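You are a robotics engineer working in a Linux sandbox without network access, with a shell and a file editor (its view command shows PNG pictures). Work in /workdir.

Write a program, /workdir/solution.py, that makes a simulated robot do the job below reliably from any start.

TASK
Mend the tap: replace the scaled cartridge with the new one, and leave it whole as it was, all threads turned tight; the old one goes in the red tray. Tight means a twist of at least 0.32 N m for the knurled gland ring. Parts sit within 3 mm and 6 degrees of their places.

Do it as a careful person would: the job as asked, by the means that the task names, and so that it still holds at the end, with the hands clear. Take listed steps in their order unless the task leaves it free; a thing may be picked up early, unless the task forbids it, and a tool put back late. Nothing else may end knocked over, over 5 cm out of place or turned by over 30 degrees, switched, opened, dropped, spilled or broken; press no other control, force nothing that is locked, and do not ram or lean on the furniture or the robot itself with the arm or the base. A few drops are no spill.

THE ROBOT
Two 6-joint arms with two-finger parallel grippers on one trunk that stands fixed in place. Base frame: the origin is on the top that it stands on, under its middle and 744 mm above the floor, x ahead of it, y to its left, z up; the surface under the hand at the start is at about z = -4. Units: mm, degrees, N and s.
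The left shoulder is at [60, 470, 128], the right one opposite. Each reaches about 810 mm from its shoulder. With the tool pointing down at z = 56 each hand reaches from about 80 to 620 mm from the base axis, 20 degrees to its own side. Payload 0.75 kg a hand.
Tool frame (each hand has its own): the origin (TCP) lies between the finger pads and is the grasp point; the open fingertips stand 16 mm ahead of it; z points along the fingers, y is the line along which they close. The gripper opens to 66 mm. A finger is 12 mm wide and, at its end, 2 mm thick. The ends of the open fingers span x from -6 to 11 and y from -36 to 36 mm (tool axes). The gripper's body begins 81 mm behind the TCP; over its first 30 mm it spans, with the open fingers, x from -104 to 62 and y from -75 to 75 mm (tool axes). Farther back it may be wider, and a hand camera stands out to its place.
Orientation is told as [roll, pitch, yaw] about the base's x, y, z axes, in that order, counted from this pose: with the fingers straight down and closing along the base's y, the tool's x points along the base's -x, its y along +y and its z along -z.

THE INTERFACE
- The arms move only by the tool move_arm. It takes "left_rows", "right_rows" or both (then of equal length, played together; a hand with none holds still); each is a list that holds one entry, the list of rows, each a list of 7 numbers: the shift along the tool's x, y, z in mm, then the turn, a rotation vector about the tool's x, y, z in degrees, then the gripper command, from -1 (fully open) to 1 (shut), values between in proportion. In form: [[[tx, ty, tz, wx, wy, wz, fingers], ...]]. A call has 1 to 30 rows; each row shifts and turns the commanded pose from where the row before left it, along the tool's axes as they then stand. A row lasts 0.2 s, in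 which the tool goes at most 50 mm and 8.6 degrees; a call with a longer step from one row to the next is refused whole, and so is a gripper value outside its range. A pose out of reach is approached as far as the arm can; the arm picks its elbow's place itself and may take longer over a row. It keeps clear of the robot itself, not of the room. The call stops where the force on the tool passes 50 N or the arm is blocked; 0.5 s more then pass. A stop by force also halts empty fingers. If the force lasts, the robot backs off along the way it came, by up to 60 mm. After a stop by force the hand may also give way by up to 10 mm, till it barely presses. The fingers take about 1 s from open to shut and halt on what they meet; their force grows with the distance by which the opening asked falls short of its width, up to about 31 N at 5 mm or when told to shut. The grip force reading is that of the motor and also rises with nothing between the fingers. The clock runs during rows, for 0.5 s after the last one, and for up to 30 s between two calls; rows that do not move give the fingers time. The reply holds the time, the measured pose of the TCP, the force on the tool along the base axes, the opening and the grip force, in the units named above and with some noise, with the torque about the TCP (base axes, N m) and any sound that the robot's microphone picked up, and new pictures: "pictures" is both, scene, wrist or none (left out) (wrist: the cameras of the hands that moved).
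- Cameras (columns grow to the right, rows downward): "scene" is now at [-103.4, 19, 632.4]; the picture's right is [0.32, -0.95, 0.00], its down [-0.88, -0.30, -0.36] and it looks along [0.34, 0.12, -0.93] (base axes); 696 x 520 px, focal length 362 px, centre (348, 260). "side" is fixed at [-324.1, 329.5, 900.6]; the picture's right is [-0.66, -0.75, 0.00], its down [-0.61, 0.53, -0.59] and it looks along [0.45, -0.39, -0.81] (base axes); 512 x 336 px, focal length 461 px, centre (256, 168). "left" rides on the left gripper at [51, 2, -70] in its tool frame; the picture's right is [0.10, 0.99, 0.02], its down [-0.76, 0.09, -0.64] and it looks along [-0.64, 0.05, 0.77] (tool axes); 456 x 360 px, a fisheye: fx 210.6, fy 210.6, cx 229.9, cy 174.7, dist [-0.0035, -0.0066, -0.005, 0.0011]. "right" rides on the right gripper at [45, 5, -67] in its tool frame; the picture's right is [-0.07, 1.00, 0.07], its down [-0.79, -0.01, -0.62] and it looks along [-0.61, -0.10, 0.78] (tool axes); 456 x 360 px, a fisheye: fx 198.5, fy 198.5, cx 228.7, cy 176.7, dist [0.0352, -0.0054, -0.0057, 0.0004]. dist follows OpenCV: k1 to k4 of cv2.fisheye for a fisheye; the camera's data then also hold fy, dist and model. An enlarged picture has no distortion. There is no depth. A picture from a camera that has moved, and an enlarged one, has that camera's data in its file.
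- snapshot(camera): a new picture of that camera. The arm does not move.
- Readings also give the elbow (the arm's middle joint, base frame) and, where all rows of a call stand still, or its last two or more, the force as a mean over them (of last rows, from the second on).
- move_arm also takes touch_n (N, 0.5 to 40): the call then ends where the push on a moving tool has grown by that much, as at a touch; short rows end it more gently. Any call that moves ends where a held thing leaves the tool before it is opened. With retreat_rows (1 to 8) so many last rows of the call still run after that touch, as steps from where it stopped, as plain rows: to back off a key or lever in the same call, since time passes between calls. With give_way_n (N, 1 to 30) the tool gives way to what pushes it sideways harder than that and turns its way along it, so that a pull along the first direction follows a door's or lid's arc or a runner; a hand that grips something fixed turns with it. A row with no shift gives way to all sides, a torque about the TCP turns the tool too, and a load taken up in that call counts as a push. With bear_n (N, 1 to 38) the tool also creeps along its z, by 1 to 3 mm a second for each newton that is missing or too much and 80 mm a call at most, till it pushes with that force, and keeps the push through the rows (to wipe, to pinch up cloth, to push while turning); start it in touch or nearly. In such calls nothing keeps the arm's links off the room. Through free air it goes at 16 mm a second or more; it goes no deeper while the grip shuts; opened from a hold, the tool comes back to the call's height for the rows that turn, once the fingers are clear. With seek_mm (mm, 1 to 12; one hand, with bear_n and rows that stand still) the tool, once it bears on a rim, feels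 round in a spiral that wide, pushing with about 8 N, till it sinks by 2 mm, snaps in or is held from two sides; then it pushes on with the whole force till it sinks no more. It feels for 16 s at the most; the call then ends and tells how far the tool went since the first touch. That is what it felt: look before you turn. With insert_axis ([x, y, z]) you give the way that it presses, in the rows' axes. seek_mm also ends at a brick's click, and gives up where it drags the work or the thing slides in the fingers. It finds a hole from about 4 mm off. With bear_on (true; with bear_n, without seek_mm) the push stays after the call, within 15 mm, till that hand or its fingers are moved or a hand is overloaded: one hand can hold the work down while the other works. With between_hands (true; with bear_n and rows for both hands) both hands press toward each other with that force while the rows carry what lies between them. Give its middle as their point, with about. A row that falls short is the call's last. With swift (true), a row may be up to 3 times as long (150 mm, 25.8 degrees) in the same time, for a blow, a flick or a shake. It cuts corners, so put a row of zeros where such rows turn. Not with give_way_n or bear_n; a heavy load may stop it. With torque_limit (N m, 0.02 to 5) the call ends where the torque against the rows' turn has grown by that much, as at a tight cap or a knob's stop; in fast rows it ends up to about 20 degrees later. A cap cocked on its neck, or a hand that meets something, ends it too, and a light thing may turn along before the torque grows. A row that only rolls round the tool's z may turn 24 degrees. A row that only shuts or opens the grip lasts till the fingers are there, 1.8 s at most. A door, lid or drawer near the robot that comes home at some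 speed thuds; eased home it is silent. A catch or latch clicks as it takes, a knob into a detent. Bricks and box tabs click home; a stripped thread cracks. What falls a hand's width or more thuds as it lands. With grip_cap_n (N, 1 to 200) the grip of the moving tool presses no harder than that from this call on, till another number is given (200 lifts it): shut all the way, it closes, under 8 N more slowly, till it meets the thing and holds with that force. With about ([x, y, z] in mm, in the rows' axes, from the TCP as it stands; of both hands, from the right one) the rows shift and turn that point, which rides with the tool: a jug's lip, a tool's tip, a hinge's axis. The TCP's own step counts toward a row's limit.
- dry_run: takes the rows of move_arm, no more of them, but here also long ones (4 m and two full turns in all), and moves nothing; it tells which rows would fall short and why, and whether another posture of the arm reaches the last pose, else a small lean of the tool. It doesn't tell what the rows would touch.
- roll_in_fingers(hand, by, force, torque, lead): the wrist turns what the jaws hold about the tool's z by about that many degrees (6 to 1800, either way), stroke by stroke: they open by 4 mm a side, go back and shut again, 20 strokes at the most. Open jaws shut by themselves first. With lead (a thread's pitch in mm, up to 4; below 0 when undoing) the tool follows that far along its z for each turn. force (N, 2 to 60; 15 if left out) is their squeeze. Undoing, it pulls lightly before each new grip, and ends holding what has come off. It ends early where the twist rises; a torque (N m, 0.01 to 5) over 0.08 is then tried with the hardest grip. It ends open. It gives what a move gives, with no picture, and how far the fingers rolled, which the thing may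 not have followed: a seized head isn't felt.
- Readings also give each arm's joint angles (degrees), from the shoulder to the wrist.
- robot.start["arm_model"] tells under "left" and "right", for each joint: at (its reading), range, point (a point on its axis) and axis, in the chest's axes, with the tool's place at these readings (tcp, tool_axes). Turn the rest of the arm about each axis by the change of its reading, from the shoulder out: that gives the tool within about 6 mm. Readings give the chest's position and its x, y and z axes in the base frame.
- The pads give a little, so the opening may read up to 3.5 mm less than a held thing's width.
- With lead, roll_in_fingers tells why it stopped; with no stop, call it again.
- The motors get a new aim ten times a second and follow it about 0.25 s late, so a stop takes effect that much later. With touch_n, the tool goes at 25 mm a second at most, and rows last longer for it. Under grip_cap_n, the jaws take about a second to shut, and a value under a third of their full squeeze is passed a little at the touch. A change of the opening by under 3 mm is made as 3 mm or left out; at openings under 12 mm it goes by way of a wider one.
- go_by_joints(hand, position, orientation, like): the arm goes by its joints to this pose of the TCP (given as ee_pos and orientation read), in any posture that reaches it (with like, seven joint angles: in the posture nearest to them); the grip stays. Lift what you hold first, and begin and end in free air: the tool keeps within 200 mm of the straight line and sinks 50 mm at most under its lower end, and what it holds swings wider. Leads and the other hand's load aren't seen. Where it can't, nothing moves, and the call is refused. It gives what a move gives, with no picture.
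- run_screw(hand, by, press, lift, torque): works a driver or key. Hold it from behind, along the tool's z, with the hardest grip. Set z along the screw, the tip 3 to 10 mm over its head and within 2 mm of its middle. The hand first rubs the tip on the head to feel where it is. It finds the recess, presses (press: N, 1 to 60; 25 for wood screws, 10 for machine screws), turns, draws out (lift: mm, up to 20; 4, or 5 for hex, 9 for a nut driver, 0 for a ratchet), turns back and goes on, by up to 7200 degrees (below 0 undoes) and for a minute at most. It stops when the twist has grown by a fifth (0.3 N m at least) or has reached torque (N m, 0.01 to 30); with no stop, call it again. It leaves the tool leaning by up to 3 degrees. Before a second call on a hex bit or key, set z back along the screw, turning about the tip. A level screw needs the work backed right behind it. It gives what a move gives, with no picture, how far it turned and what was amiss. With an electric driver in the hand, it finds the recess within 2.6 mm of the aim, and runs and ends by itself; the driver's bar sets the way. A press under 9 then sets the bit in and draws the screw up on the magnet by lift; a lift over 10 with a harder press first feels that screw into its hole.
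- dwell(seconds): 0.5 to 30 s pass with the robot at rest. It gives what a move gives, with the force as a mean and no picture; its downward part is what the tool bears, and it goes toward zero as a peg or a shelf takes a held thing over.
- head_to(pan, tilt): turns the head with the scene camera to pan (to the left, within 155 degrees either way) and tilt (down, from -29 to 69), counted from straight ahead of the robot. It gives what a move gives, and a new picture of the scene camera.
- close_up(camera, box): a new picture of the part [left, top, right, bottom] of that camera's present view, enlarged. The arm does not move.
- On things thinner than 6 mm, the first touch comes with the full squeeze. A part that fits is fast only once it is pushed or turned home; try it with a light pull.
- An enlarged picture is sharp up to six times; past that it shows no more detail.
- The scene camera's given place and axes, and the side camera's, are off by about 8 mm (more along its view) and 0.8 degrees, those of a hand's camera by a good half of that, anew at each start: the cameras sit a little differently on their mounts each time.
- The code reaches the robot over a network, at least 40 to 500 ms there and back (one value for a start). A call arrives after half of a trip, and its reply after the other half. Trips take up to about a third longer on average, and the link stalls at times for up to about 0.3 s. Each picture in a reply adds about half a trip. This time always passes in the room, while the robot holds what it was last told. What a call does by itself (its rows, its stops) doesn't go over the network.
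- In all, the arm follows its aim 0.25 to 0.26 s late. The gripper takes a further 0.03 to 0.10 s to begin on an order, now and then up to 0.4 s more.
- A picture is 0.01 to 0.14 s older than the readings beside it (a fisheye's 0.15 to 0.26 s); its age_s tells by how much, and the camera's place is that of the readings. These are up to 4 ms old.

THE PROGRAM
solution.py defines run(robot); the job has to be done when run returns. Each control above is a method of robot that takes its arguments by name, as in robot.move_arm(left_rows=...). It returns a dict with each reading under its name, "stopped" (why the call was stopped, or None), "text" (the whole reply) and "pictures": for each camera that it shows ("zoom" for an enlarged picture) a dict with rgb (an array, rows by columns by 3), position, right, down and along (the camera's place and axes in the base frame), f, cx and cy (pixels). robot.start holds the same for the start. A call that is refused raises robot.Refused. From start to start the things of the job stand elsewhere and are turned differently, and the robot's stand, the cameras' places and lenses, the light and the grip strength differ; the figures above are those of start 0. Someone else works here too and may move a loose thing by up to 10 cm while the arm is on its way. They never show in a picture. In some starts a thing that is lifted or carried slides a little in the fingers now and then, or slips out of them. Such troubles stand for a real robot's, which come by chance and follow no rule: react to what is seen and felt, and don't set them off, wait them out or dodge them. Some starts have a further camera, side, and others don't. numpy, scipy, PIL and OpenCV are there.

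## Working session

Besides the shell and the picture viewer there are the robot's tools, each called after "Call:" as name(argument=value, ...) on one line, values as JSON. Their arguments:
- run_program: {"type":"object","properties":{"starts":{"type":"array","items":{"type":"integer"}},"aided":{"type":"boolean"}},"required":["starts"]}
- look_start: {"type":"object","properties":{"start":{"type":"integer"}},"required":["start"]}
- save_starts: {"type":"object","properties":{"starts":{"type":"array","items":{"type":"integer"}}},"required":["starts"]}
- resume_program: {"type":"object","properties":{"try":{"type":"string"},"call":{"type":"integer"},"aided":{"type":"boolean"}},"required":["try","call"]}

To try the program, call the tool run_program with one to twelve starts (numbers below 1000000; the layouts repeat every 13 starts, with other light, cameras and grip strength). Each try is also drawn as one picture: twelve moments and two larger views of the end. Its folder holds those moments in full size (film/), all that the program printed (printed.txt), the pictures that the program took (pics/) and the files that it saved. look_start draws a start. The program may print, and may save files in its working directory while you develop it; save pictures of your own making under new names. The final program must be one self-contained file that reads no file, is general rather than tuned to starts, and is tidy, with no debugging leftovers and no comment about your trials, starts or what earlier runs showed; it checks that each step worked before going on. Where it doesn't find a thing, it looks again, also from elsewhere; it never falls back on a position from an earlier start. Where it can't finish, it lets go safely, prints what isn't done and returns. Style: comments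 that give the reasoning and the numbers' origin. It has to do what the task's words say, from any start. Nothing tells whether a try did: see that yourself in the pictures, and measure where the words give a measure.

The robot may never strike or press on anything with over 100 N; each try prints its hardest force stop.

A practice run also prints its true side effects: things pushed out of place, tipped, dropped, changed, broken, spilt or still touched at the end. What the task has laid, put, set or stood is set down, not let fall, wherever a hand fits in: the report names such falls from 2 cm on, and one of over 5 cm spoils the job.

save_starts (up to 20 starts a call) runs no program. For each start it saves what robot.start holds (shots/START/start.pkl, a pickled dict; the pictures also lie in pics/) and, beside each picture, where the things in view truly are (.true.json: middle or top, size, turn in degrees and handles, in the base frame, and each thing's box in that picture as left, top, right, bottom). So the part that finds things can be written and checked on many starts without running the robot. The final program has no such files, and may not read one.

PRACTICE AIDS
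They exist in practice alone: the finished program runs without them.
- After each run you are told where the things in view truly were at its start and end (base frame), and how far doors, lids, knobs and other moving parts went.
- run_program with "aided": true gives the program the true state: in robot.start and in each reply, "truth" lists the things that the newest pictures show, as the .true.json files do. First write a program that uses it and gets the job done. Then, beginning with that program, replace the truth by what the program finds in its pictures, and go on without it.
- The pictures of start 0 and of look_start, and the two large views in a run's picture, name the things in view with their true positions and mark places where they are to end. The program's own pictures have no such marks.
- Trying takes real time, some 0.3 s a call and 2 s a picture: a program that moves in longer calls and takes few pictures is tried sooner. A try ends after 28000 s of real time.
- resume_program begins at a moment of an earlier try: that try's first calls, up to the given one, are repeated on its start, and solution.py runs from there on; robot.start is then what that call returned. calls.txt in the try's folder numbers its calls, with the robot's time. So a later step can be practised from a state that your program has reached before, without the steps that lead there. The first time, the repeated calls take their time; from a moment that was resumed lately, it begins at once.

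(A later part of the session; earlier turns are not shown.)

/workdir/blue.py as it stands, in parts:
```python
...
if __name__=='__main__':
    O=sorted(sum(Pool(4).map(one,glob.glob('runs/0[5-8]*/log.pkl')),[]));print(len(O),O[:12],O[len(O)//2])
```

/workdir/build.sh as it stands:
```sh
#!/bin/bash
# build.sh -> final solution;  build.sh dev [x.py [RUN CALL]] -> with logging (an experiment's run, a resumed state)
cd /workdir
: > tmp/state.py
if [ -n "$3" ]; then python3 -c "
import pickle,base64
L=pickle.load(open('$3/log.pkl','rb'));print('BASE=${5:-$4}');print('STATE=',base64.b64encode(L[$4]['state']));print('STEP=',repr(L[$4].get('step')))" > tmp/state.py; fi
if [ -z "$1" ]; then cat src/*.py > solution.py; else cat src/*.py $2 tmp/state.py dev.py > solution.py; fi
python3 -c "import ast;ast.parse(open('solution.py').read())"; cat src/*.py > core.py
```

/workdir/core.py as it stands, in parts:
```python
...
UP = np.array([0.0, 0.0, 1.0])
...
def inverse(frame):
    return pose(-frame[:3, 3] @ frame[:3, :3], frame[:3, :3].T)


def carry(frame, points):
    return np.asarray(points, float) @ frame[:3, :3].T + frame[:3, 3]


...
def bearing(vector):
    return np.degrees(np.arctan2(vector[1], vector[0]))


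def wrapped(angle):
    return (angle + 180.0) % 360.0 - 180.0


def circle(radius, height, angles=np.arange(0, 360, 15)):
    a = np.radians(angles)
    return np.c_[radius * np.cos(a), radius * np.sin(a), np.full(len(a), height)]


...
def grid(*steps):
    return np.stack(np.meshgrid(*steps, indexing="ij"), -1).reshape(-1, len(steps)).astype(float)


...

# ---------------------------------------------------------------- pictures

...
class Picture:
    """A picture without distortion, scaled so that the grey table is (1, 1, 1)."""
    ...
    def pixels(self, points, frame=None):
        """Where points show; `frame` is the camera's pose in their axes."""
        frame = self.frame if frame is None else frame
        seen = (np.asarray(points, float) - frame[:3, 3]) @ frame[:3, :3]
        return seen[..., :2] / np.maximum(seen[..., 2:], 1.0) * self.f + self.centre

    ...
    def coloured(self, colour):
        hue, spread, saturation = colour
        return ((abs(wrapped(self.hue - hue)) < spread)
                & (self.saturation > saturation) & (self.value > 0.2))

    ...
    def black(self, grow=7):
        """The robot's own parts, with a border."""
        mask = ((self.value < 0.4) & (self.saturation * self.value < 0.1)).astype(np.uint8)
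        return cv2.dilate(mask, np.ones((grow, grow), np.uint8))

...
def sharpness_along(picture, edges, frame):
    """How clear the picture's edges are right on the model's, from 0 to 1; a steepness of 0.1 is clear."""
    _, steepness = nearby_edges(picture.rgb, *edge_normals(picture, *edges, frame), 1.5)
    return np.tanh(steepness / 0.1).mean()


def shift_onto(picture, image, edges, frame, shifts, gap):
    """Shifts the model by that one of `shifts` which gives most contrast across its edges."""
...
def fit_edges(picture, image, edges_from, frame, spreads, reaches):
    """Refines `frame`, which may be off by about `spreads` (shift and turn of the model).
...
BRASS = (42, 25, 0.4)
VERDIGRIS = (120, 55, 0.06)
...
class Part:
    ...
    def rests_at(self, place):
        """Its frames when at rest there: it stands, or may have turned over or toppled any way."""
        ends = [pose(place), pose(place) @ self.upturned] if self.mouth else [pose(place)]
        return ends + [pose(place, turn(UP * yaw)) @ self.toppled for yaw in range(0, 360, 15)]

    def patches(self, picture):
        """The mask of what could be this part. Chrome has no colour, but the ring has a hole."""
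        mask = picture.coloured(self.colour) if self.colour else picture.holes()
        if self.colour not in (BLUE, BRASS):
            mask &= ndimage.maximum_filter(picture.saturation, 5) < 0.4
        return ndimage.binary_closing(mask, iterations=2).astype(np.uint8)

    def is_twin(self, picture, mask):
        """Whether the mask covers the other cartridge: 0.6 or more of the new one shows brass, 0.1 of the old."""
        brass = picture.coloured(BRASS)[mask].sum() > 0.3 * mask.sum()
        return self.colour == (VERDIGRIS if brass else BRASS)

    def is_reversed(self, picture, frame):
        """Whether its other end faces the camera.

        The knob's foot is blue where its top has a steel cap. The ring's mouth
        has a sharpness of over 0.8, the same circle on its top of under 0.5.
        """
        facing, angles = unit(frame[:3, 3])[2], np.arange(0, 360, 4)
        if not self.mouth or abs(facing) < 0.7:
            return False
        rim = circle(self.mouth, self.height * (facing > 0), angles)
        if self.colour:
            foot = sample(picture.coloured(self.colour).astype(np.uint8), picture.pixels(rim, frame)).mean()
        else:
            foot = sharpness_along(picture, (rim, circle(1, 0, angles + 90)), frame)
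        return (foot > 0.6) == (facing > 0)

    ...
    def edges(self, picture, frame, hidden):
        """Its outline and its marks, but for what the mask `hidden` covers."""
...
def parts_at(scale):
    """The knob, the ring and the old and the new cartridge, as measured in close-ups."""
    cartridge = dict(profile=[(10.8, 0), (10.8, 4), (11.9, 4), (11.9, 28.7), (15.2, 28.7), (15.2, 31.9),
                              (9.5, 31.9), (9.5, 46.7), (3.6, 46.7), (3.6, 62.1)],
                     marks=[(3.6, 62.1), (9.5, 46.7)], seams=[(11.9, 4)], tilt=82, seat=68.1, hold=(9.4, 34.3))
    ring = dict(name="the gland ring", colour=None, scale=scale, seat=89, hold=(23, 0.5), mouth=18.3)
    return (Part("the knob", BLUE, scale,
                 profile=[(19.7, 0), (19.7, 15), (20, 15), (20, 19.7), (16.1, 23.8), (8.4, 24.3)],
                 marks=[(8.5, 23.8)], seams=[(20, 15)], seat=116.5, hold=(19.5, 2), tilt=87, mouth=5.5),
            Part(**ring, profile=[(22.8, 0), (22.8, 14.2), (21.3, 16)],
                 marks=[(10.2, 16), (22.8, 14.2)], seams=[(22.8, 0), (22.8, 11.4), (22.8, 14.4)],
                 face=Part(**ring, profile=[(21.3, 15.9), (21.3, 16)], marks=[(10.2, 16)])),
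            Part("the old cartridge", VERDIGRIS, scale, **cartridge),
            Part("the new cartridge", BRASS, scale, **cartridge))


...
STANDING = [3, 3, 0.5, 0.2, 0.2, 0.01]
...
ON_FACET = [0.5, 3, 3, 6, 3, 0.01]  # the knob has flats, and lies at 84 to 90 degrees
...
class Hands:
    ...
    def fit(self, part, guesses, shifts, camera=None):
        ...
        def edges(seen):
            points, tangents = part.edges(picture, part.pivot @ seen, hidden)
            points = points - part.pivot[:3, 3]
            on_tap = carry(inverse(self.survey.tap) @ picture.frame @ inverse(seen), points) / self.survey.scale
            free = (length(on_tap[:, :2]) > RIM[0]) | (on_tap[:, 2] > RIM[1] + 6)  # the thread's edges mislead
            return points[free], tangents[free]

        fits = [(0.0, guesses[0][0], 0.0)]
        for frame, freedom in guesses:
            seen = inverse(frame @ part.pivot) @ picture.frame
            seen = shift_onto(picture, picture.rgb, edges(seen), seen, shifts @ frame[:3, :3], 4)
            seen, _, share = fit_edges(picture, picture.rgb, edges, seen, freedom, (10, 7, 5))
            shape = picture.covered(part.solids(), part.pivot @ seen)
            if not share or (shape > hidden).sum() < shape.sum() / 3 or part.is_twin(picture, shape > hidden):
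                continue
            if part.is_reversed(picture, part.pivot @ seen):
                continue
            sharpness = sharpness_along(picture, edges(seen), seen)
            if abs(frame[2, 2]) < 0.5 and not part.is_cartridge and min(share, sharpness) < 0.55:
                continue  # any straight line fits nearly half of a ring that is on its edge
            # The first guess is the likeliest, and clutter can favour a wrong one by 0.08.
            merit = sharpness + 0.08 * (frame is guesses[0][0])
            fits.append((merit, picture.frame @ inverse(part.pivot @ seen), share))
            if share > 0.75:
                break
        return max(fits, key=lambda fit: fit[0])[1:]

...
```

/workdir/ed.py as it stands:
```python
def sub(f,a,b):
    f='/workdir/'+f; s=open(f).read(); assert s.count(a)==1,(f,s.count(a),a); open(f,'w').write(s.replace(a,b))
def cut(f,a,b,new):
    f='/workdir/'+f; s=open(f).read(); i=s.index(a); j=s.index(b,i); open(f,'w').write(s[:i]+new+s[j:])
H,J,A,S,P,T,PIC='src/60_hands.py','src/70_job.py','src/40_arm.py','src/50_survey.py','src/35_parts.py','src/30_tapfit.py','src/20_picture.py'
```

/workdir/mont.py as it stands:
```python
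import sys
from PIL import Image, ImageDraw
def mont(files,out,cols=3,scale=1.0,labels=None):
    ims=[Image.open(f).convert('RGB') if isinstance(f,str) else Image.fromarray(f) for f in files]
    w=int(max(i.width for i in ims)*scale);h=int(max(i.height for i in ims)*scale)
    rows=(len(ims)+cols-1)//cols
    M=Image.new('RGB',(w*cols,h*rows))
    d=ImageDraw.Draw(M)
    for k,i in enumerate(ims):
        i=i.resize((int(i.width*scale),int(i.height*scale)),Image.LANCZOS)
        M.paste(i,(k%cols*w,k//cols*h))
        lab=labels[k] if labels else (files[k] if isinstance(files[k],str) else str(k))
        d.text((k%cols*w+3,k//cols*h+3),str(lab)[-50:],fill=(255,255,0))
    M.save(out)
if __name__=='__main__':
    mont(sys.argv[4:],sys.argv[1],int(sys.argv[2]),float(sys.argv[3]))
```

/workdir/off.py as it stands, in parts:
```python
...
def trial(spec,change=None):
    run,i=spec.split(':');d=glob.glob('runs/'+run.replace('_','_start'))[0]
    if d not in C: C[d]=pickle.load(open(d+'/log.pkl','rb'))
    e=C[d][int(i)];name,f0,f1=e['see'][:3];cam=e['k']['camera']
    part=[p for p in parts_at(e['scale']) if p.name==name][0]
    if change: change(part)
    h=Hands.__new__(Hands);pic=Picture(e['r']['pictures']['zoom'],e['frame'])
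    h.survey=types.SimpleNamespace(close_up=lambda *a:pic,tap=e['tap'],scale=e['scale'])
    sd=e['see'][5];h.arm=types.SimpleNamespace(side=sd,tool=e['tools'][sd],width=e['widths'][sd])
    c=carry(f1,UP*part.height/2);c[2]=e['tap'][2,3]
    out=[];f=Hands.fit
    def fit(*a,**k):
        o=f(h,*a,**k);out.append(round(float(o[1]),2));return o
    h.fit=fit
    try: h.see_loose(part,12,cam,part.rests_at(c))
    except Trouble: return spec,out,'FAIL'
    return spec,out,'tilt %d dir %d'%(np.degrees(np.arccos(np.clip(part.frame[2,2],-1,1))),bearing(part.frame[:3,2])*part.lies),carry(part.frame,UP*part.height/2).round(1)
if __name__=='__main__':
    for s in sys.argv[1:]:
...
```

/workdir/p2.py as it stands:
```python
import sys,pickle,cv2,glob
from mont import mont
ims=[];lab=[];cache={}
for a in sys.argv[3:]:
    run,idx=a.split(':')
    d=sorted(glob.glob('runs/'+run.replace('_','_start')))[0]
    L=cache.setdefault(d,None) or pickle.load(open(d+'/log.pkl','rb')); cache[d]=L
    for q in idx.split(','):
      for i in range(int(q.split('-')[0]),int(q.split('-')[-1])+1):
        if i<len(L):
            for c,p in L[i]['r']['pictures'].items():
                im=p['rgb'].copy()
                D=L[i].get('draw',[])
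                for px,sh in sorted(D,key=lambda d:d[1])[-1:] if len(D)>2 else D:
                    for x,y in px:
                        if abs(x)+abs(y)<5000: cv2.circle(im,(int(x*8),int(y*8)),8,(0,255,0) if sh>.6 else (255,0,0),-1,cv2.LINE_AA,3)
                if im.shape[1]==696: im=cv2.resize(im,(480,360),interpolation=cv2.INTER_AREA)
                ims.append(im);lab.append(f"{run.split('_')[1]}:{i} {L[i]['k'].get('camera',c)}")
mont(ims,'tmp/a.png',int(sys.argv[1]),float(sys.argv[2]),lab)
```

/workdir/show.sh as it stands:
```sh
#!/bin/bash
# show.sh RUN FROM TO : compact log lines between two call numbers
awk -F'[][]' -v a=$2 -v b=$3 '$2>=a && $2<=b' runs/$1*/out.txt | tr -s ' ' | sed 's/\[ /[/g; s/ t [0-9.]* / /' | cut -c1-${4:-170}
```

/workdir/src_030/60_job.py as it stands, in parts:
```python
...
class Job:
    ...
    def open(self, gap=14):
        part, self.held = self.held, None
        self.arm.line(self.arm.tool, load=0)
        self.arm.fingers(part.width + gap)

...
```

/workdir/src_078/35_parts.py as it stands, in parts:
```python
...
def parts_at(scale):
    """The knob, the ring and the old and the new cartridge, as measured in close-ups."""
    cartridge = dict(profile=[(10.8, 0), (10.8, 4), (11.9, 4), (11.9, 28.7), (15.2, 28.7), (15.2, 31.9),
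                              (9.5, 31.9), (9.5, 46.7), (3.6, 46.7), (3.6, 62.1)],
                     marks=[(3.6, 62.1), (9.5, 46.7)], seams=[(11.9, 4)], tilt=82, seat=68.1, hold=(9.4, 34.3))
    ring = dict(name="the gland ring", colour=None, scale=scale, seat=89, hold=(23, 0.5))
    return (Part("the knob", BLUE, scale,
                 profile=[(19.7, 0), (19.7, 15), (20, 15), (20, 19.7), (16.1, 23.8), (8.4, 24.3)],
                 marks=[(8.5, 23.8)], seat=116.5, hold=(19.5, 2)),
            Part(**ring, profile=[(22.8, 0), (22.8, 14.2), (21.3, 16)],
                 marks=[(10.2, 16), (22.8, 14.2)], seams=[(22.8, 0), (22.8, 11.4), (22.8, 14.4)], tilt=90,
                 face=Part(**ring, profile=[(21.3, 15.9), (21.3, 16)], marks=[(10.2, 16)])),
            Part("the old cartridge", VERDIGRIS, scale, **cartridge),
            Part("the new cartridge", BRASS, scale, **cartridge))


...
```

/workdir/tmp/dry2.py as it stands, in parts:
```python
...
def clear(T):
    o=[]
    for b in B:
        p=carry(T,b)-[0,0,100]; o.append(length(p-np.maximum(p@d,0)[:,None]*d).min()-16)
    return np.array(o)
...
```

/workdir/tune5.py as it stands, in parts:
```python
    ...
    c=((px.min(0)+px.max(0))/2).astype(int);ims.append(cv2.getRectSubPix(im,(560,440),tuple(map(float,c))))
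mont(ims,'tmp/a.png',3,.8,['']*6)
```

```bash
cd /workdir && cat > lp.py <<'E'
import glob,pickle,sys,numpy as np
from core import *
from mont import mont
ims=[];lab=[]
for a in sys.argv[1:]:
    run,ids=a.split(':');L=pickle.load(open('runs/'+run.replace('_','_start')+'/log.pkl','rb'))
    for i in map(int,ids.split(',')):
        e=L[i];pic=Picture(e['r']['pictures']['zoom'],e['frame'],e.get('cast',1.));k=parts_at(e['scale'])[1]
        t=[t for j in range(i,i+9) for t in L[j]['r'].get('truth') or [] if 'ring' in t['name']][0];c=tuple(map(float,pic.pixels(t['centre'])))
        im=(pic.rgb*150).clip(0,255).astype(np.uint8);m=im.copy();m[k.patches(pic)>0]=(255,0,0)
        for x in (im,m): ims.append(cv2.resize(cv2.getRectSubPix(x,(90,90),c),None,fx=2,fy=2));lab.append(run[4:]+':%d'%i)
mont(ims,'tmp/a.png',6,1,lab)
E
python3 - <<'E'
import glob,pickle,numpy as np
o=[]
for d in sorted(glob.glob('/workdir/runs/086*/log.pkl')):
    L=pickle.load(open(d,'rb'))
    ids=[i for i,e in enumerate(L[:-1]) if e['n']=='close_up' and 'see' not in e and 'see' in L[i+1] and 'ring' in L[i+1]['see'][0] and not e.get('draw') and any('ring' in t['name'] and 60<t.get('tilt',0)<120 for t in e['r'].get('truth') or [])]
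    if ids: o.append(d.split('/')[-2].replace('start','')+':'+','.join(map(str,ids[:3])))
print(*o); open('/workdir/tmp/l','w').write(' '.join(o))
E
python3 lp.py $(cat tmp/l)
```

```text
086_3004:741 086_3005:395,405,415 086_3006:458 086_3007:379,389,477 086_3011:386,394,402 086_3012:1037 086_3013:374 086_3014:428,440,449 086_3015:431
```

View /workdir/tmp/a.png

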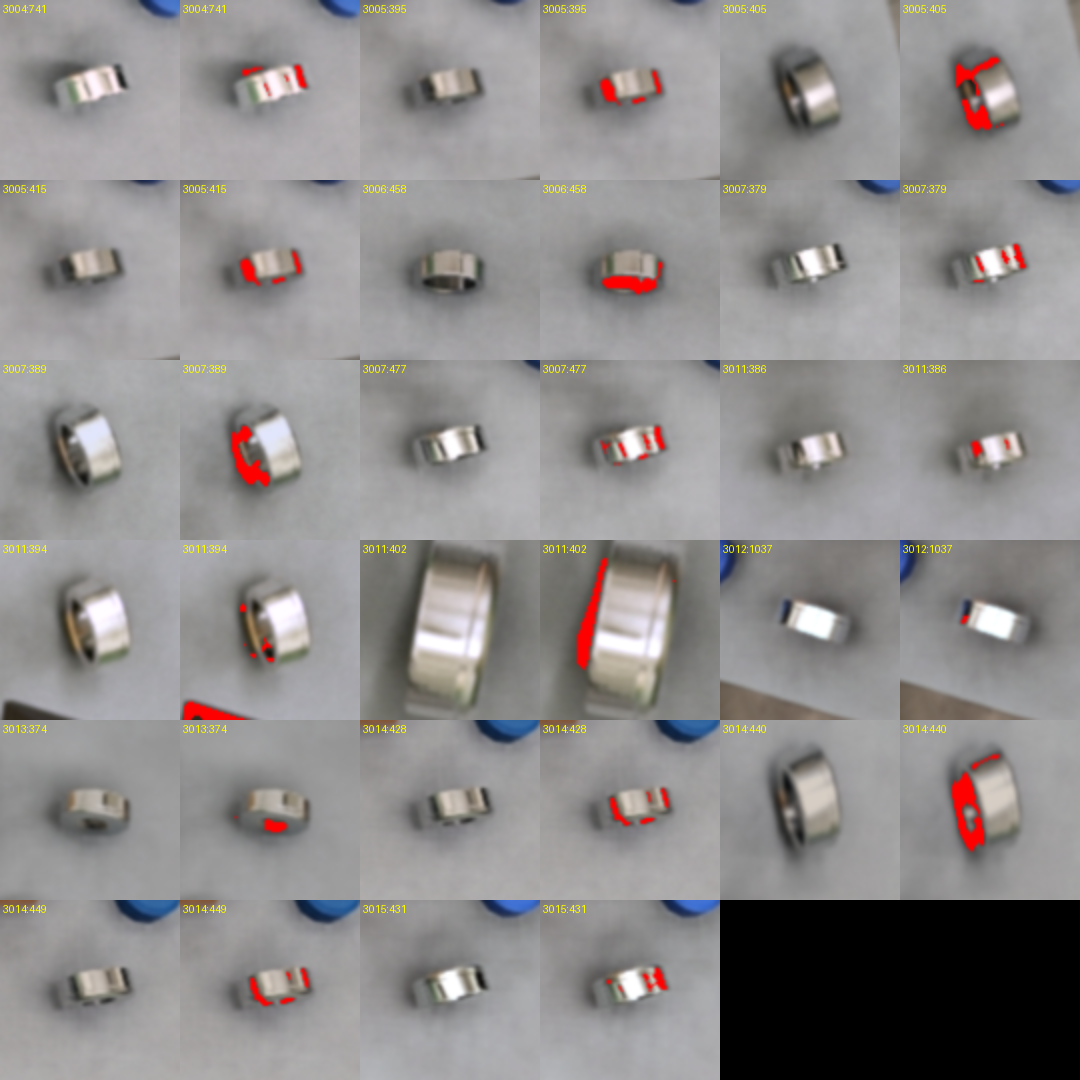

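```bash
cd /workdir && python3 - <<'E'
from ed import *
sub(P,'''profile=[(19.7, 0), (19.7, 15), (20, 15)''','''profile=[(18.6, 0), (19.7, 1.5), (19.7, 15), (20, 15)''')
cut(P,'    def is_twin','    def is_reversed','''    def is_other(self, picture, mask):
        """Whether the mask covers something of another colour.

        Over 0.6 of the knob shows blue and of the new cartridge brass, but only 0.1 of the old one.
        """
        def shows(colour):
            return picture.coloured(colour)[mask].sum() > 0.3 * mask.sum()

        return shows(BRASS) if self.colour == VERDIGRIS else self.colour is not None and not shows(self.colour)

''')
sub(H,'part.is_twin(','part.is_other(')
sub(H,'''if abs(frame[2, 2]) < 0.5 and not part.is_cartridge and min''','''if abs(frame[2, 2]) < 0.5 and not part.colour and min''')
E
./build.sh; sed -i "s/pic=Picture(e\['r'\]\['pictures'\]\['zoom'\],e\['frame'\])/pic=Picture(e['r']['pictures']['zoom'],e['frame'],e.get('cast',1.))/" off.py
python3 off.py 086_3003:592,601,605,610,636 086_3004:1046,1052,1056,1062 086_3007:762,770,774,779 086_3014:752,759,763
cat > ends.py <<'E'
import glob,pickle,numpy as np
from core import *
from multiprocessing import Pool
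def one(d):
    L=pickle.load(open(d,'rb'));o=[]
    for i,e in enumerate(L):
        if 'see' in e and 'ring' in e['see'][0] and e['see'][3]>.45 and e['k']['camera']=='scene' and abs(e['see'][2][2,2])>.5:
            t=[t['tilt'] for t in e['r'].get('truth') or [] if 'ring' in t['name']] or [0]
            if 60<t[0]<120 or '521177' in d and not e['r'].get('truth'): continue
            pic=Picture(e['r']['pictures']['zoom'],e['frame']);k=parts_at(e['scale'])[1]
            c=carry(e['see'][2],UP*k.height/2)-UP*k.height/2;r=[]
            st=np.linspace(-15,15,31);sh=grid(st,st,[0]);hid=pic.black()*0
            for f in k.rests_at(c)[:2]:
                ed=lambda s:k.edges(pic,s,hid);s=inverse(f)@pic.frame
                s=shift_onto(pic,pic.rgb,ed(s),s,sh@f[:3,:3],4);s,_,share=fit_edges(pic,pic.rgb,ed,s,STANDING,(10,7,5))
                a=np.arange(0,360,4);rim=circle(k.mouth,k.height*(s[2,3]>0),a)
                r+=[share,sharpness_along(pic,ed(s),s),sharpness_along(pic,(rim,circle(1,0,a+90)),s)]
            o.append((t[0]>90,d[5:-8],i,np.array(r)))
    return o
if __name__=='__main__':
    np.set_printoptions(precision=2,suppress=True,linewidth=200)
    O=sum(Pool(4).map(one,glob.glob('runs/0[5-8]*/log.pkl')),[])
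    for up in (False,True):
        o=sorted([x for x in O if x[0]==up],key=lambda x:x[3][5]*(1 if up else -1));print(up,len(o),np.median([x[3] for x in o],0))
        for x in o[:9]: print('  ',*x[1:])
E
python3 ends.py
```

```text
086_3003:592 [0.51] tilt 87 dir -8 [ 109.3 -199.    21.3]
086_3003:601 [0.82] tilt 87 dir -9 [ 105.8 -199.9   21.3]
086_3003:605 [0.7] tilt 87 dir -8 [ 105.8 -199.7   21.3]
086_3003:610 [0.67] tilt 87 dir -8 [ 105.9 -198.7   21.3]
086_3003:636 [0.6] tilt 87 dir -8 [ 106.6 -197.8   21.3]
086_3004:1046 [0.54] tilt 87 dir 5 [  30.1 -241.9   15.9]
086_3004:1052 [0.67] tilt 87 dir 6 [  31.7 -243.3   15.9]
086_3004:1056 [0.66] tilt 87 dir 6 [  31.3 -240.8   15.9]
086_3004:1062 [0.57] tilt 87 dir 6 [  29.5 -240.9   15.9]
086_3007:762 [0.59] tilt 87 dir 2 [  45.3 -223.7    9.5]
086_3007:770 [0.47] tilt 87 dir 2 [  46.6 -223.4    9.5]
086_3007:774 [0.58] tilt 87 dir 2 [  42.7 -223.2    9.5]
086_3007:779 [0.52] tilt 87 dir 2 [  41.7 -224.     9.5]
086_3014:752 [0.48] tilt 87 dir -9 [  87.1 -252.4   21. ]
086_3014:759 [0.56] tilt 87 dir -8 [  89.9 -252.9   21. ]
086_3014:763 [0.42] FAIL
False 183 [0.73 0.73 0.06 0.26 0.41 0.21]
   086_start3012 951 [0.82 0.87 1.   0.98 0.99 1.  ]
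   086_start3004 637 [0.8  0.83 0.85 0.92 0.91 0.89]
   062_start144 344 [0.7  0.71 0.82 0.76 0.79 0.89]
   062_start144 769 [0.69 0.72 0.84 0.8  0.78 0.89]
   086_start3007 434 [0.76 0.82 0.89 0.85 0.88 0.89]
   086_start3013 417 [0.72 0.69 0.7  0.79 0.79 0.86]
   072_start2009 355 [0.85 0.8  0.07 0.26 0.49 0.35]
   072_start2009 346 [0.85 0.79 0.07 0.32 0.49 0.34]
   072_start2009 364 [0.86 0.8  0.07 0.28 0.49 0.34]
True 14 [0.71 0.78 0.67 0.78 0.84 0.84]
   086_start3013 492 [0.68 0.77 0.51 0.71 0.82 0.78]
   086_start3013 504 [0.68 0.77 0.52 0.76 0.83 0.79]
   086_start3013 516 [0.69 0.77 0.52 0.75 0.82 0.79]
   086_start3013 528 [0.69 0.77 0.52 0.78 0.82 0.79]
   064_start228 229 [0.65 0.8  0.63 0.76 0.86 0.82]
   086_start3006 379 [0.73 0.66 0.65 0.78 0.72 0.82]
   086_start3004 696 [0.81 0.88 0.8  0.91 0.9  0.83]
   086_start3013 463 [0.62 0.63 0.62 0.78 0.76 0.86]
   082_start521177 361 [0.7  0.79 0.87 0.75 0.83 0.86]
```

```bash
cd /workdir && cat > off3.py <<'E'
from off import *
import core
_fe=core.fit_edges;G=[]
def fe(pic,im,edges,frame,*a):
    o=_fe(pic,im,edges,frame,*a)
    if o[2]: 
        F=pic.frame@inverse(o[0]);G.append((round(float(sharpness_along(pic,edges(o[0]),o[0])),2),round(float(o[2]),2),int(np.degrees(np.arccos(np.clip(F[2,2],-1,1)))),int(bearing(F[:3,2]))))
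    return o
core.fit_edges=fe
for name,seams,fr in (('seam',1,[.5,3,3,6,3,.01]),('none',0,[.5,3,3,6,3,.01]),('free',0,[2,3,3,6,6,.01])):
    core.ON_FACET[:]=fr;r=[]
    for s in sys.argv[1:]:
        for i in s.split(':')[1].split(','):
            def ch(p):
                if not seams: p.seams=[]
            G.clear();o=trial(s.split(':')[0]+':'+i,ch);G.sort(reverse=True)
            r.append((G[0],next((g for g in G if abs(wrapped(g[3]-G[0][3]))>90),None)[0]))
    print(name,*['%.2f/%.2f(%.2f) t%d;'%(g[1],g[0],n,g[2]) for g,n in r])
E
python3 off3.py 086_3003:592,601,605,610,636 086_3004:1046,1052,1056,1062 086_3007:762,770,774,779 086_3014:752,759,763
```

```text
seam 0.53/0.57(0.50) t90; 0.82/0.79(0.58) t86; 0.70/0.64(0.55) t90; 0.67/0.65(0.50) t90; 0.60/0.70(0.57) t89; 0.54/0.57(0.48) t84; 0.67/0.77(0.60) t82; 0.67/0.73(0.58) t83; 0.57/0.54(0.47) t83; 0.59/0.60(0.48) t84; 0.47/0.63(0.56) t79; 0.58/0.64(0.42) t83; 0.52/0.51(0.47) t84; 0.48/0.58(0.51) t85; 0.57/0.65(0.55) t80; 0.42/0.63(0.56) t91;
none 0.67/0.76(0.61) t94; 0.86/0.87(0.78) t85; 0.91/0.84(0.62) t92; 0.92/0.82(0.61) t91; 0.90/0.83(0.66) t92; 0.81/0.77(0.64) t85; 0.62/0.78(0.77) t79; 0.70/0.85(0.75) t84; 0.87/0.72(0.56) t86; 0.70/0.75(0.64) t87; 0.64/0.74(0.73) t88; 0.82/0.77(0.53) t85; 0.74/0.69(0.57) t87; 0.59/0.78(0.63) t88; 0.53/0.75(0.74) t79; 0.68/0.91(0.68) t91;
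free 0.71/0.79(0.61) t93; 0.78/0.80(0.42) t84; 0.94/0.84(0.61) t91; 0.94/0.82(0.61) t91; 0.91/0.83(0.66) t92; 0.80/0.77(0.65) t85; 0.63/0.78(0.77) t79; 0.72/0.85(0.73) t84; 0.88/0.73(0.57) t86; 0.65/0.78(0.64) t86; 0.63/0.73(0.73) t88; 0.80/0.77(0.56) t85; 0.75/0.69(0.57) t87; 0.71/0.82(0.66) t88; 0.59/0.76(0.73) t78; 0.85/0.94(0.41) t100;
```

```bash
cd /workdir && python3 - <<'E'
from ed import *
sub(P,'''marks=[(8.5, 23.8)], seams=[(20, 15)], seat''','''marks=[(8.5, 23.8)], seat''')
sub(H,'''            # The first guess is the likeliest, and clutter can favour a wrong one by 0.08.
            merit = sharpness + 0.08 * (frame is guesses[0][0])
''','''            # The first guess is the likeliest, and clutter can favour a wrong one by 0.08.
            merit = sharpness + 0.08 * (frame is guesses[0][0] or frame[2, 2] < -0.5)
''')
E
for s in 3003 3009 3004 3014 3012 3015; do echo "## $s"; grep -n "passed its limit\|TROUBLE\|=====" runs/086_start$s/out.txt | cut -d: -f2- | cut -c1-190 | uniq | head -24; done
```

```text
## 3003
[0] ===== look_round
[29] ===== pull_knob
[72] ===== undo_ring
[179] ===== bin_old
[296] ===== insert_new
[356] ===== screw_ring
[364]     r t 531.5 [ 275.2 -404.9  205. ] [-0.7 24.8 24.8] F [ 0.2 -0.9 -1.8] Tz -0.04 w 65.9 0.0 stopped in row 10 (right hand): the force on the tool passed its limit at 50 N (the reading
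[364] ===== screw_ring
[460] ===== push_knob
[505] ===== on edge
[544] ===== push_knob
[610] TROUBLE the knob is not where it was ['f', 'push_knob', 'bring', 'stand_up']
[611] ===== push_knob
[636] TROUBLE the knob is not where it was ['f', 'push_knob', 'bring', 'stand_up']
[637] ===== push_knob
[662] TROUBLE the knob is not where it was ['f', 'push_knob', 'bring', 'stand_up']
[663] ===== push_knob
[688] TROUBLE the knob is not where it was ['f', 'push_knob', 'bring', 'stand_up']
[689] ===== push_knob
[714] TROUBLE the knob is not where it was ['f', 'push_knob', 'bring', 'stand_up']
[715] ===== withdraw
## 3009
[0] ===== look_round
[29] ===== pull_knob
[73] ===== undo_ring
[178] ===== bin_old
[274] ===== insert_new
[293] TROUBLE stopped in row 6 (right hand): the held thing left the tool; the commanded pose is now the measured one ['insert_new', 'bring', 'fetch', 'pick_up']
[296] ===== insert_new
[379] ===== screw_ring
[401] ===== screw_ring
[425] TROUBLE stopped in row 5 (right hand): the held thing left the tool; the commanded pose is now the measured one ['f', 'screw_ring', 'bring', 'fetch']
[428] ===== screw_ring
[526] ===== push_knob
[535]     r t 952.2 [ 290.3 -425.9  224.8] [-6.3 19.8 35.1] F [-1.4 -0.7 -1.5] Tz 0.0 w 61.0 0.0 stopped in row 9 (right hand): the force on the tool passed its limit at 60 N (the readings a
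[535] ===== push_knob
[595] ===== check_tray
[599] ===== withdraw
## 3004
[0] ===== look_round
[30] ===== pull_knob
[72] ===== undo_ring
[177] ===== bin_old
[270] ===== insert_new
[595] ===== screw_ring
[637] ===== on edge
[675] ===== screw_ring
[689] TROUBLE the gland ring is not where it was ['f', 'screw_ring', 'bring', 'stand_up']
[690] ===== screw_ring
[784] TROUBLE there is nothing under the gland ring ['f', 'screw_ring', 'bring', 'stand_up']
[785] ===== screw_ring
[909] ===== push_knob
[957] ===== on edge
[996] ===== push_knob
[1062] TROUBLE the knob is not where it was ['f', 'push_knob', 'bring', 'stand_up']
[1063] ===== push_knob
[1084] TROUBLE the knob is not where it was ['f', 'push_knob', 'bring', 'stand_up']
[1085] ===== push_knob
[1106] TROUBLE the knob is not where it was ['f', 'push_knob', 'bring', 'stand_up']
[1107] ===== push_knob
[1128] TROUBLE the knob is not where it was ['f', 'push_knob', 'bring', 'stand_up']
[1129] ===== push_knob
[1150] TROUBLE the knob is not where it was ['f', 'push_knob', 'bring', 'stand_up']
## 3014
[0] ===== look_round
[29] ===== pull_knob
[75] ===== undo_ring
[176] ===== bin_old
[269] TROUBLE the fingers missed the old cartridge ['bin_old', 'fetch', 'pick_up', 'close_on']
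[272] ===== bin_old
[318] ===== insert_new
[387] ===== screw_ring
[442] ===== on edge
[445] ===== screw_ring
[478] TROUBLE the gland ring is not where it was ['f', 'screw_ring', 'bring', 'stand_up']
[479] ===== screw_ring
[623] ===== push_knob
[667] ===== on edge
[705] ===== push_knob
[763] TROUBLE the knob is not where it was ['f', 'push_knob', 'bring', 'stand_up']
[763] ===== push_knob
[779] TROUBLE the knob is not where it was ['f', 'push_knob', 'bring', 'stand_up']
[779] ===== push_knob
[795] TROUBLE the knob is not where it was ['f', 'push_knob', 'bring', 'stand_up']
[795] ===== push_knob
[811] TROUBLE the knob is not where it was ['f', 'push_knob', 'bring', 'stand_up']
[811] ===== push_knob
[827] TROUBLE the knob is not where it was ['f', 'push_knob', 'bring', 'stand_up']
## 3012
[0] ===== look_round
[28] ===== pull_knob
[74] ===== undo_ring
[178] ===== bin_old
[241] ===== insert_new
[260] TROUBLE stopped in row 5 (left hand): the held thing left the tool; the commanded pose is now the measured one ['insert_new', 'bring', 'fetch', 'pick_up']
[263] ===== insert_new
[446] TROUBLE the new cartridge has toppled ['insert_new', 'bring', 'stand_up']
[446] ===== insert_new
[619] TROUBLE the new cartridge has toppled ['insert_new', 'bring', 'stand_up']
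[619] ===== insert_new
[795] TROUBLE the new cartridge has toppled ['insert_new', 'bring', 'stand_up']
[795] ===== insert_new
[906] ===== screw_ring
[951] ===== on edge
[988] ===== screw_ring
[1190] ===== push_knob
[1234] ===== on edge
[1238] ===== push_knob
[1347] ===== check_tray
[1351] ===== withdraw
## 3015
[0] ===== look_round
[29] ===== pull_knob
[73] ===== undo_ring
[159] ===== bin_old
[256] ===== insert_new
[324] ===== screw_ring
[368] ===== on edge
[379] ===== screw_ring
[571] ===== push_knob
[618] ===== on edge
[629] ===== push_knob
[731] ===== check_tray
[735] ===== withdraw
```

```bash
cd /workdir && ./show.sh 086_start3003 356 366 330; ./show.sh 086_start3009 526 536 330; python3 - <<'E'
import pickle,numpy as np
np.set_printoptions(precision=1,suppress=True,linewidth=200)
for s,ids in ((3003,range(357,365)),(3009,range(527,536))):
    L=pickle.load(open(f'/workdir/runs/086_start{s}/log.pkl','rb'))
    for i in ids:
        e=L[i];print(s,i,e['n'],e['r'].get('right_joint angles'), e['r']['text'][:200].replace('\n',' ') if e['n']=='dry_run' else '')
    print(np.array(L[ids[-1]]['k']['right_rows'][0])[:13,:6])
E
```

```text
[356] r [119.4 -49.9 183.1] [0. -0. 82.2] F [-0.8 -0.7 -7.8] Tz 0.02 w 41.3 0.0
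[356] TRUTH scaled:[149, 264, 32] y-172 t0 blue:[22, -174, 8] y-85 t0 knurled:[64, -266, 4] y54 t0 new:[111, -56, 100] y-73 t0
[356] ===== screw_ring
[358] r [274.1 -392.6 333.4] [0.1 -0.5 19.8] F [7.3 4.2 8.6] Tz -0.03 w 41.3 0.0
[359] r [273. -393.2 332.3] [0.1 -0.3 19.8] F [10.5 3.6 10.6] Tz -0.02 w 41.3 0.0
[361] mouth facing 0.89 sharp 0.1 False
[361] mouth facing -0.9 sharp 0.3 True
[361] SEE loose ring share 0.71 moved [4.61 -0.75 0.45] [0.3 0.64] centre [74.7 -264.8 9.3] tilt 0.7 ([64.0, -266.0, 4.0], 0)
[362] r [273. -393.6 331.8] [0.1 -0.2 19.7] F [-2. 1.1 -1.5] Tz -0.08 w 65.9 0.0
[364] r [275.2 -404.9 205. ] [-0.7 24.8 24.8] F [0.2 -0.9 -1.8] Tz -0.04 w 65.9 0.0 stopped in row 10 (right hand): the force on the tool passed its limit at 50 N (the readings are from after the stop); the commanded pose is now the measured one
[364] ===== screw_ring
[366] r [273.9 -392.4 335.5] [0.2 -1. 19.9] F [-0.1 0.2 -10.6] Tz -0.01 w 65.9 0.0
[526] r [113. -126.2 181.3] [-0.9 0.4 -133.3] F [1.4 0.7 -8.3] Tz -0.01 w 65.9 0.1
[526] TRUTH scaled:[87, 190, 26] y93 t0 blue:[64, -254, 3] y-61 t0 knurled:[116, -125, 87] y105 t0 new:[116, -125, 89] y-34 t0
[526] ===== push_knob
[528] r [218.4 -303.1 334.7] [0.4 -1.4 47.1] F [4.9 6.2 7.6] Tz -0.05 w 65.9 0.1
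[529] r [276.3 -393. 334.9] [0.6 -1.5 20.1] F [1.2 0.9 3.8] Tz 0.04 w 65.9 0.1
[530] r [273.9 -395. 335. ] [-0.3 -0.6 18.7] F [-2.7 -2.1 -7.6] Tz 0.08 w 65.9 0.0
[532] mouth facing 0.9 sharp 0.0 False
[532] SEE loose knob share 0.8 moved [1.3 -0.52 1.21] [-0.16 -0.25] centre [65.2 -256.5 6.7] tilt 0.3 ([64.0, -254.0, 3.0], 0)
[533] r [273.8 -394.8 335. ] [-0.6 -0.6 18.3] F [-1.3 -1.5 -7. ] Tz 0.07 w 61.0 0.0
[535] r [290.3 -425.9 224.8] [-6.3 19.8 35.1] F [-1.4 -0.7 -1.5] Tz 0.0 w 61.0 0.0 stopped in row 9 (right hand): the force on the tool passed its limit at 60 N (the readings are from after the stop); the commanded pose is now the measured one
[535] ===== push_knob
3003 357 dry_run None every row is in reach
3003 358 move_arm [20.5, -21.8, 0.0, 92.7, 0.2, 109.0, 1.7] 
3003 359 go_by_joints [20.5, -21.9, 0.0, 93.0, 0.2, 109.0, 1.7] 
3003 360 close_up None 
3003 361 close_up None 
3003 362 move_arm [20.4, -21.9, 0.0, 93.1, 0.2, 109.0, 1.7] 
3003 363 dry_run None every row is in reach
3003 364 move_arm [20.2, -9.2, 0.0, 109.5, -3.0, 104.7, -3.9] 
[[-4.9 -1.5 13.1  0.2  2.6 -0.5]
 [-2.8 -1.4 18.3  0.5  3.7 -0.6]
 [-3.  -1.9 25.8  0.6  5.3 -1. ]
 [-2.6 -1.7 25.2  0.5  5.3 -1. ]
 [-2.1 -1.5 24.6  0.4  5.4 -1.1]
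 [-1.6 -1.2 24.   0.4  5.4 -1.2]
 [-1.  -0.7 16.5  0.2  3.8 -0.9]
 [-0.5 -0.3  7.   0.1  1.6 -0.4]
 [-0.8  7.8 -0.6  1.2 -0.  -1.8]
 [-1.5 17.7 -1.2  2.6 -0.1 -4.1]
 [-1.7 25.3 -1.5  3.7 -0.1 -5.9]
 [-1.7 25.3 -1.5  3.7 -0.1 -5.9]
 [-1.7 25.3 -1.5  3.7 -0.1 -5.9]]
3009 527 dry_run None every row is in reach
3009 528 move_arm [46.1, -20.6, 0.0, 90.5, -2.4, 110.3, 2.7] 
3009 529 move_arm [19.0, -20.6, 0.0, 90.5, -2.2, 110.4, 2.7] 
3009 530 go_by_joints [19.6, -20.6, 0.0, 90.5, -3.3, 111.1, 4.4] 
3009 531 close_up None 
3009 532 close_up None 
3009 533 move_arm [19.9, -20.6, 0.0, 90.5, -3.6, 111.1, 5.0] 
3009 534 dry_run None every row is in reach
3009 535 move_arm [20.3, -11.6, 0.0, 106.5, -14.4, 104.2, -13.2] 
[[ -2.9  -3.   12.2   1.6   2.2  -0.6]
 [ -4.   -2.7  16.6   1.5   2.9  -2.6]
 [ -4.8  -3.7  23.5   2.    4.2  -3.9]
 [ -4.   -3.3  23.1   1.7   4.3  -4.1]
 [ -3.3  -2.9  22.8   1.5   4.4  -4.3]
 [ -2.7  -2.4  22.3   1.2   4.4  -4.5]
 [ -2.1  -1.8  21.9   1.    4.5  -4.7]
 [ -1.4  -0.9  15.    0.5   3.2  -3.4]
 [ -0.6  -0.3   6.4   0.2   1.4  -1.5]
 [ -3.8   6.4  -3.3   1.2  -0.2  -1.7]
 [ -8.5  15.   -7.5   2.7  -0.4  -3.9]
 [-11.8  21.6 -10.4   3.9  -0.6  -5.6]
 [-11.8  21.6 -10.4   3.9  -0.6  -5.6]]
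```

```bash
cd /workdir && python3 - <<'E'
import pickle,numpy as np,glob
for s in range(3003,3016):
    f=f'/workdir/runs/086_start{s}/log.pkl'
    if not glob.glob(f): continue
    L=pickle.load(open(f,'rb'));last=None;o=[]
    for i,e in enumerate(L):
        for t in e['r'].get('truth') or []:
            if t['name']=='leaflet':
                c=np.array(t['centre'])
                if last is None: o.append((t['centre'],t['size'],t['yaw']))
                elif np.abs(c-last).max()>2: o.append((pi,i,t['centre']))
                if last is None or np.abs(c-last).max()>2: last=c
                pi=i
    print(s,*o)
E
python3 p2.py 3 0.7 086_3003:7,20,360 086_3009:7,20,531
```

```text
3003 ([316.0, -243.0, 121.0], [396.0, 182.0, 250.0], -82.0)
3004 ([336.0, -167.0, 132.0], [442.0, 203.0, 279.0], -92.0) (932, 933, [380.0, -193.0, 132.0])
3005 ([358.0, -244.0, 125.0], [427.0, 196.0, 270.0], -69.0)
3006 ([324.0, -73.0, 126.0], [401.0, 184.0, 253.0], -104.0)
3007 ([342.0, -169.0, 121.0], [414.0, 190.0, 262.0], -84.0)
3008 ([328.0, -225.0, 120.0], [405.0, 186.0, 256.0], -85.0)
3009 ([369.0, -219.0, 133.0], [453.0, 208.0, 286.0], -107.0)
3011 ([379.0, -126.0, 123.0], [412.0, 189.0, 260.0], -105.0)
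3012 ([283.0, -86.0, 122.0], [401.0, 184.0, 253.0], -87.0) (283, 284, [286.0, -85.0, 122.0])
3013 ([437.0, -69.0, 131.0], [431.0, 198.0, 272.0], -69.0)
3014 ([359.0, -267.0, 131.0], [420.0, 193.0, 265.0], -89.0) (644, 645, [363.0, -268.0, 131.0]) (727, 728, [367.0, -270.0, 131.0])
3015 ([401.0, -256.0, 136.0], [432.0, 198.0, 273.0], -109.0) (579, 580, [404.0, -257.0, 136.0])
```

View /workdir/tmp/a.png

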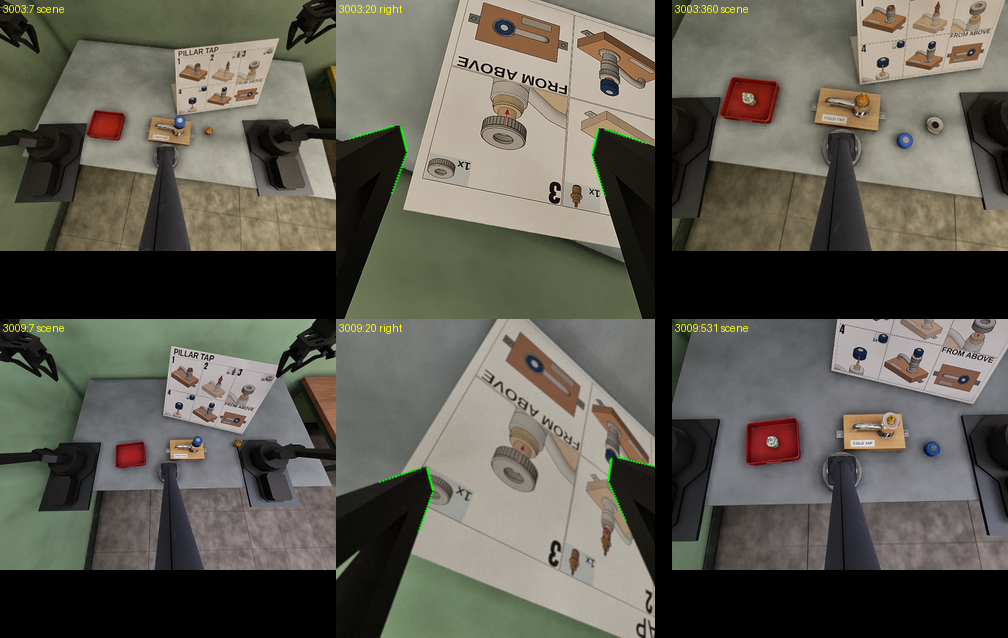

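```bash
cd /workdir && ./show.sh 086_start3004 931 933 120; ./show.sh 086_start3012 279 285 120; ./show.sh 086_start3014 643 645 120;./show.sh 086_start3014 725 728 120; ./show.sh 086_start3015 577 580 120; echo; ./show.sh 086_start3012 263 446 150 | grep -v "mouth" | awk '/SEE|TROU|heard|stopped/' | head -70
```

```text
[931] r [42.1 -239.8 179.6] [0.2 33. 123.6] F [1. -0.8 -10. ] Tz 0.01 w 37.4 33.3
[933] r [275. -392.4 330.9] [-0.2 0.1 19.7] F [1.3 -0.6 -9.7] Tz -0.04 w 37.4 32.8
[279] r [185. -8.9 53.1] [15.5 19.2 -134.5] F [-0.5 3.1 5.2] Tz -0.16 w 28.8 0.1
[280] SEE loose new share 0.91 moved [1.53 1.1 0.59] [-0.28 -0.31] centre [169.6 -24.4 12.5] tilt 81.7 ([164.0, -22.0, 1
[281] r [185.9 -9. 51.7] [15.7 19.5 -135. ] F [0. 0.5 5.6] Tz -0.17 w 15.2 0.0
[282] r [186.8 -6.7 31.4] [15.6 20. -135. ] F [-0.8 1.9 9.1] Tz -0.18 w 15.2 0.3
[283] r [186.1 -5.3 27.1] [15.4 20.5 -134.8] F [0.1 3.3 11.9] Tz -0.15 w 15.2 0.5
[284] r [183.5 -6.6 22.6] [15.5 19.6 -134.6] F [-0.9 -8.3 6.1] Tz 0.17 w 15.2 0.2
[285] r [185.7 -7.6 21.9] [15.6 19.4 -134.8] F [-1.9 -4.2 4.9] Tz 0.02 w 15.2 0.1
[643] r [90.5 -249.4 183.4] [1.1 32.6 131.3] F [-0.4 0.2 -8.7] Tz 0.04 w 40.0 32.9
[645] r [274. -392.9 329.3] [-0.2 0.3 19.6] F [1.8 0.3 -7.9] Tz -0.05 w 40.0 32.8
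[725] mouth facing -1.0 sharp 1.0 False
[725] SEE held knob share 0.91 moved [0.13 -0.01 1.99] [0. -0.] centre [92.2 -248.7 21.2] tilt 179.7 ([91.0, -248.0, 21.
[726] r [87.2 -242.5 184.4] [0.4 31.9 131.3] F [-0.7 1. -9.4] Tz 0.07 w 39.6 33.3
[728] r [275.5 -392.5 331.3] [-0.2 -0.1 20.4] F [2.3 0.8 -9.1] Tz 0.04 w 39.6 33.1
[577] mouth facing 0.91 sharp 0.0 False
[577] SEE loose knob share 0.82 moved [-0.81 0.65 1.07] [0.07 -0.07] centre [67.2 -247.4 14.6] tilt 0.1 ([65.0, -247.0, 
[578] r [275.8 -391.7 335. ] [0.2 -0.6 18.1] F [10.4 1.5 6.7] Tz 0.08 w 61.9 0.0
[580] r [63.5 -243.4 182.9] [-0.5 32.8 127.7] F [4. -11.2 -4.8] Tz 0.11 w 61.9 0.1

[268] SEE loose new share 0.24 moved [-7.54 5.19 0.19] [0.37 0.49] centre [146.3 192.2 53.9] tilt 0.6 ([164.0, -22.0, 10.0], 82)
[269] SEE loose new share 0.0 moved [0. 0. 0.] [0. 0.] centre [208.7 35.5 28.9] tilt 0.0 ([164.0, -22.0, 10.0], 82)
[270] SEE loose new share 0.57 moved [-0.14 0.03 3.51] [3.06 -0.12] centre [168.3 -24.3 14.4] tilt 81.9 ([164.0, -22.0, 10.0], 82)
[278] SEE loose new share 0.89 moved [1.9 -1.98 -0.05] [0.34 -0.29] centre [169.9 -25.8 12. ] tilt 81.7 ([164.0, -22.0, 10.0], 82)
[280] SEE loose new share 0.91 moved [1.53 1.1 0.59] [-0.28 -0.31] centre [169.6 -24.4 12.5] tilt 81.7 ([164.0, -22.0, 10.0], 82)
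[286] SEE loose new share 0.88 moved [1.62 0.1 0.14] [0. -0.31] centre [169.8 -24.1 12.3] tilt 81.7 ([164.0, -22.0, 10.0], 82)
[289] SEE held new share 0.71 moved [1.96 0.19 -0.54] [0.93 2.64] centre [168.1 -29. 11.5] tilt 86.0 ([162.0, -26.0, 11.0], 84)
[300] SEE held new share 0.58 moved [2.81 -0.78 -0.83] [-0. -0.] centre [100.9 -110.9 32.5] tilt 82.4 ([97.0, -111.0, 34.0], 78)
[320] SEE loose new share 0.83 moved [0.31 2.19 -3.19] [5.67 -0.24] centre [103.3 -111.2 13.1] tilt 81.8 ([99.0, -110.0, 10.0], 82)
[326] SEE loose new share 0.7 moved [0.18 0.45 0.86] [0.25 0.02] centre [102.4 -111.4 13.7] tilt 82.0 ([99.0, -110.0, 10.0], 82)
[328] SEE loose new share 0.71 moved [1.25 -0.13 -0.49] [0.07 -0.02] centre [102.7 -111.3 12.5] tilt 82.0 ([99.0, -110.0, 10.0], 82)
[332] SEE loose new share 0.76 moved [1.34 -0.4 -0.48] [-0.08 -0.12] centre [103. -111. 12.4] tilt 81.9 ([99.0, -110.0, 10.0], 82)
[335] SEE held new share 0.63 moved [2.89 -0.06 -0.18] [0. 0.] centre [102.6 -111.5 19.2] tilt 81.9 ([98.0, -110.0, 18.0], 82)
[345] SEE held new share 0.67 moved [4.26 0.29 0.2 ] [0.35 -3.45] centre [99.8 -111.7 32.7] tilt 78.5 ([96.0, -111.0, 32.0], 78)
[363] SEE loose new share 0.86 moved [0.73 4.93 0.22] [5.15 -0.21] centre [99.8 -114.2 13.2] tilt 81.8 ([95.0, -113.0, 10.0], 82)
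[369] SEE loose new share 0.68 moved [1.02 0.61 0.88] [0.18 0.03] centre [98.8 -114.6 12.9] tilt 82.0 ([95.0, -113.0, 10.0], 82)
[371] SEE loose new share 0.69 moved [1.27 -0.5 -0.59] [-0.06 -0.05] centre [99.2 -114.2 12.4] tilt 82.0 ([95.0, -113.0, 10.0], 82)
[375] SEE loose new share 0.76 moved [1.31 -0.07 -0.53] [0.1 -0.08] centre [99.6 -114.1 12.4] tilt 81.9 ([95.0, -113.0, 10.0], 82)
[378] SEE held new share 0.67 moved [2.79 -0.1 -0.04] [0. 0.] centre [99.3 -114.7 16.9] tilt 82.2 ([95.0, -114.0, 16.0], 82)
[388] SEE held new share 0.67 moved [0.29 0.08 0.02] [0. -0.] centre [99.1 -113.4 32.6] tilt 82.0 ([95.0, -113.0, 32.0], 82)
[405] SEE loose new share 0.79 moved [0.6 5.83 0.11] [4.19 -0.19] centre [99.9 -115.6 13.3] tilt 81.8 ([95.0, -115.0, 10.0], 82)
[411] SEE loose new share 0.7 moved [0.47 0.64 0.85] [0.14 0. ] centre [99. -116.1 13.4] tilt 82.0 ([95.0, -115.0, 10.0], 82)
[413] SEE loose new share 0.71 moved [1.21 -0.43 -0.56] [0.2 -0. ] centre [99.4 -115.6 12.5] tilt 82.0 ([95.0, -115.0, 10.0], 82)
[417] SEE loose new share 0.78 moved [1.26 -0.3 -0.47] [-0.13 -0.11] centre [99.7 -115.4 12.5] tilt 81.9 ([95.0, -115.0, 10.0], 82)
[420] SEE held new share 0.59 moved [2.82 -0.13 -0.5 ] [0. 0.] centre [100.1 -116.1 18. ] tilt 82.3 ([96.0, -115.0, 17.0], 82)
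[430] SEE held new share 0.66 moved [0.25 0.11 0.06] [0. 0.] centre [99.4 -110.4 33.7] tilt 82.1 ([95.0, -109.0, 33.0], 82)
[446] SEE loose new share 0.79 moved [0.36 -2.34 -1.87] [6.88 -0.23] centre [102. -106. 13.2] tilt 81.8 ([97.0, -105.0, 10.0], 82)
[446] TROUBLE the new cartridge has toppled ['insert_new', 'bring', 'stand_up']
```

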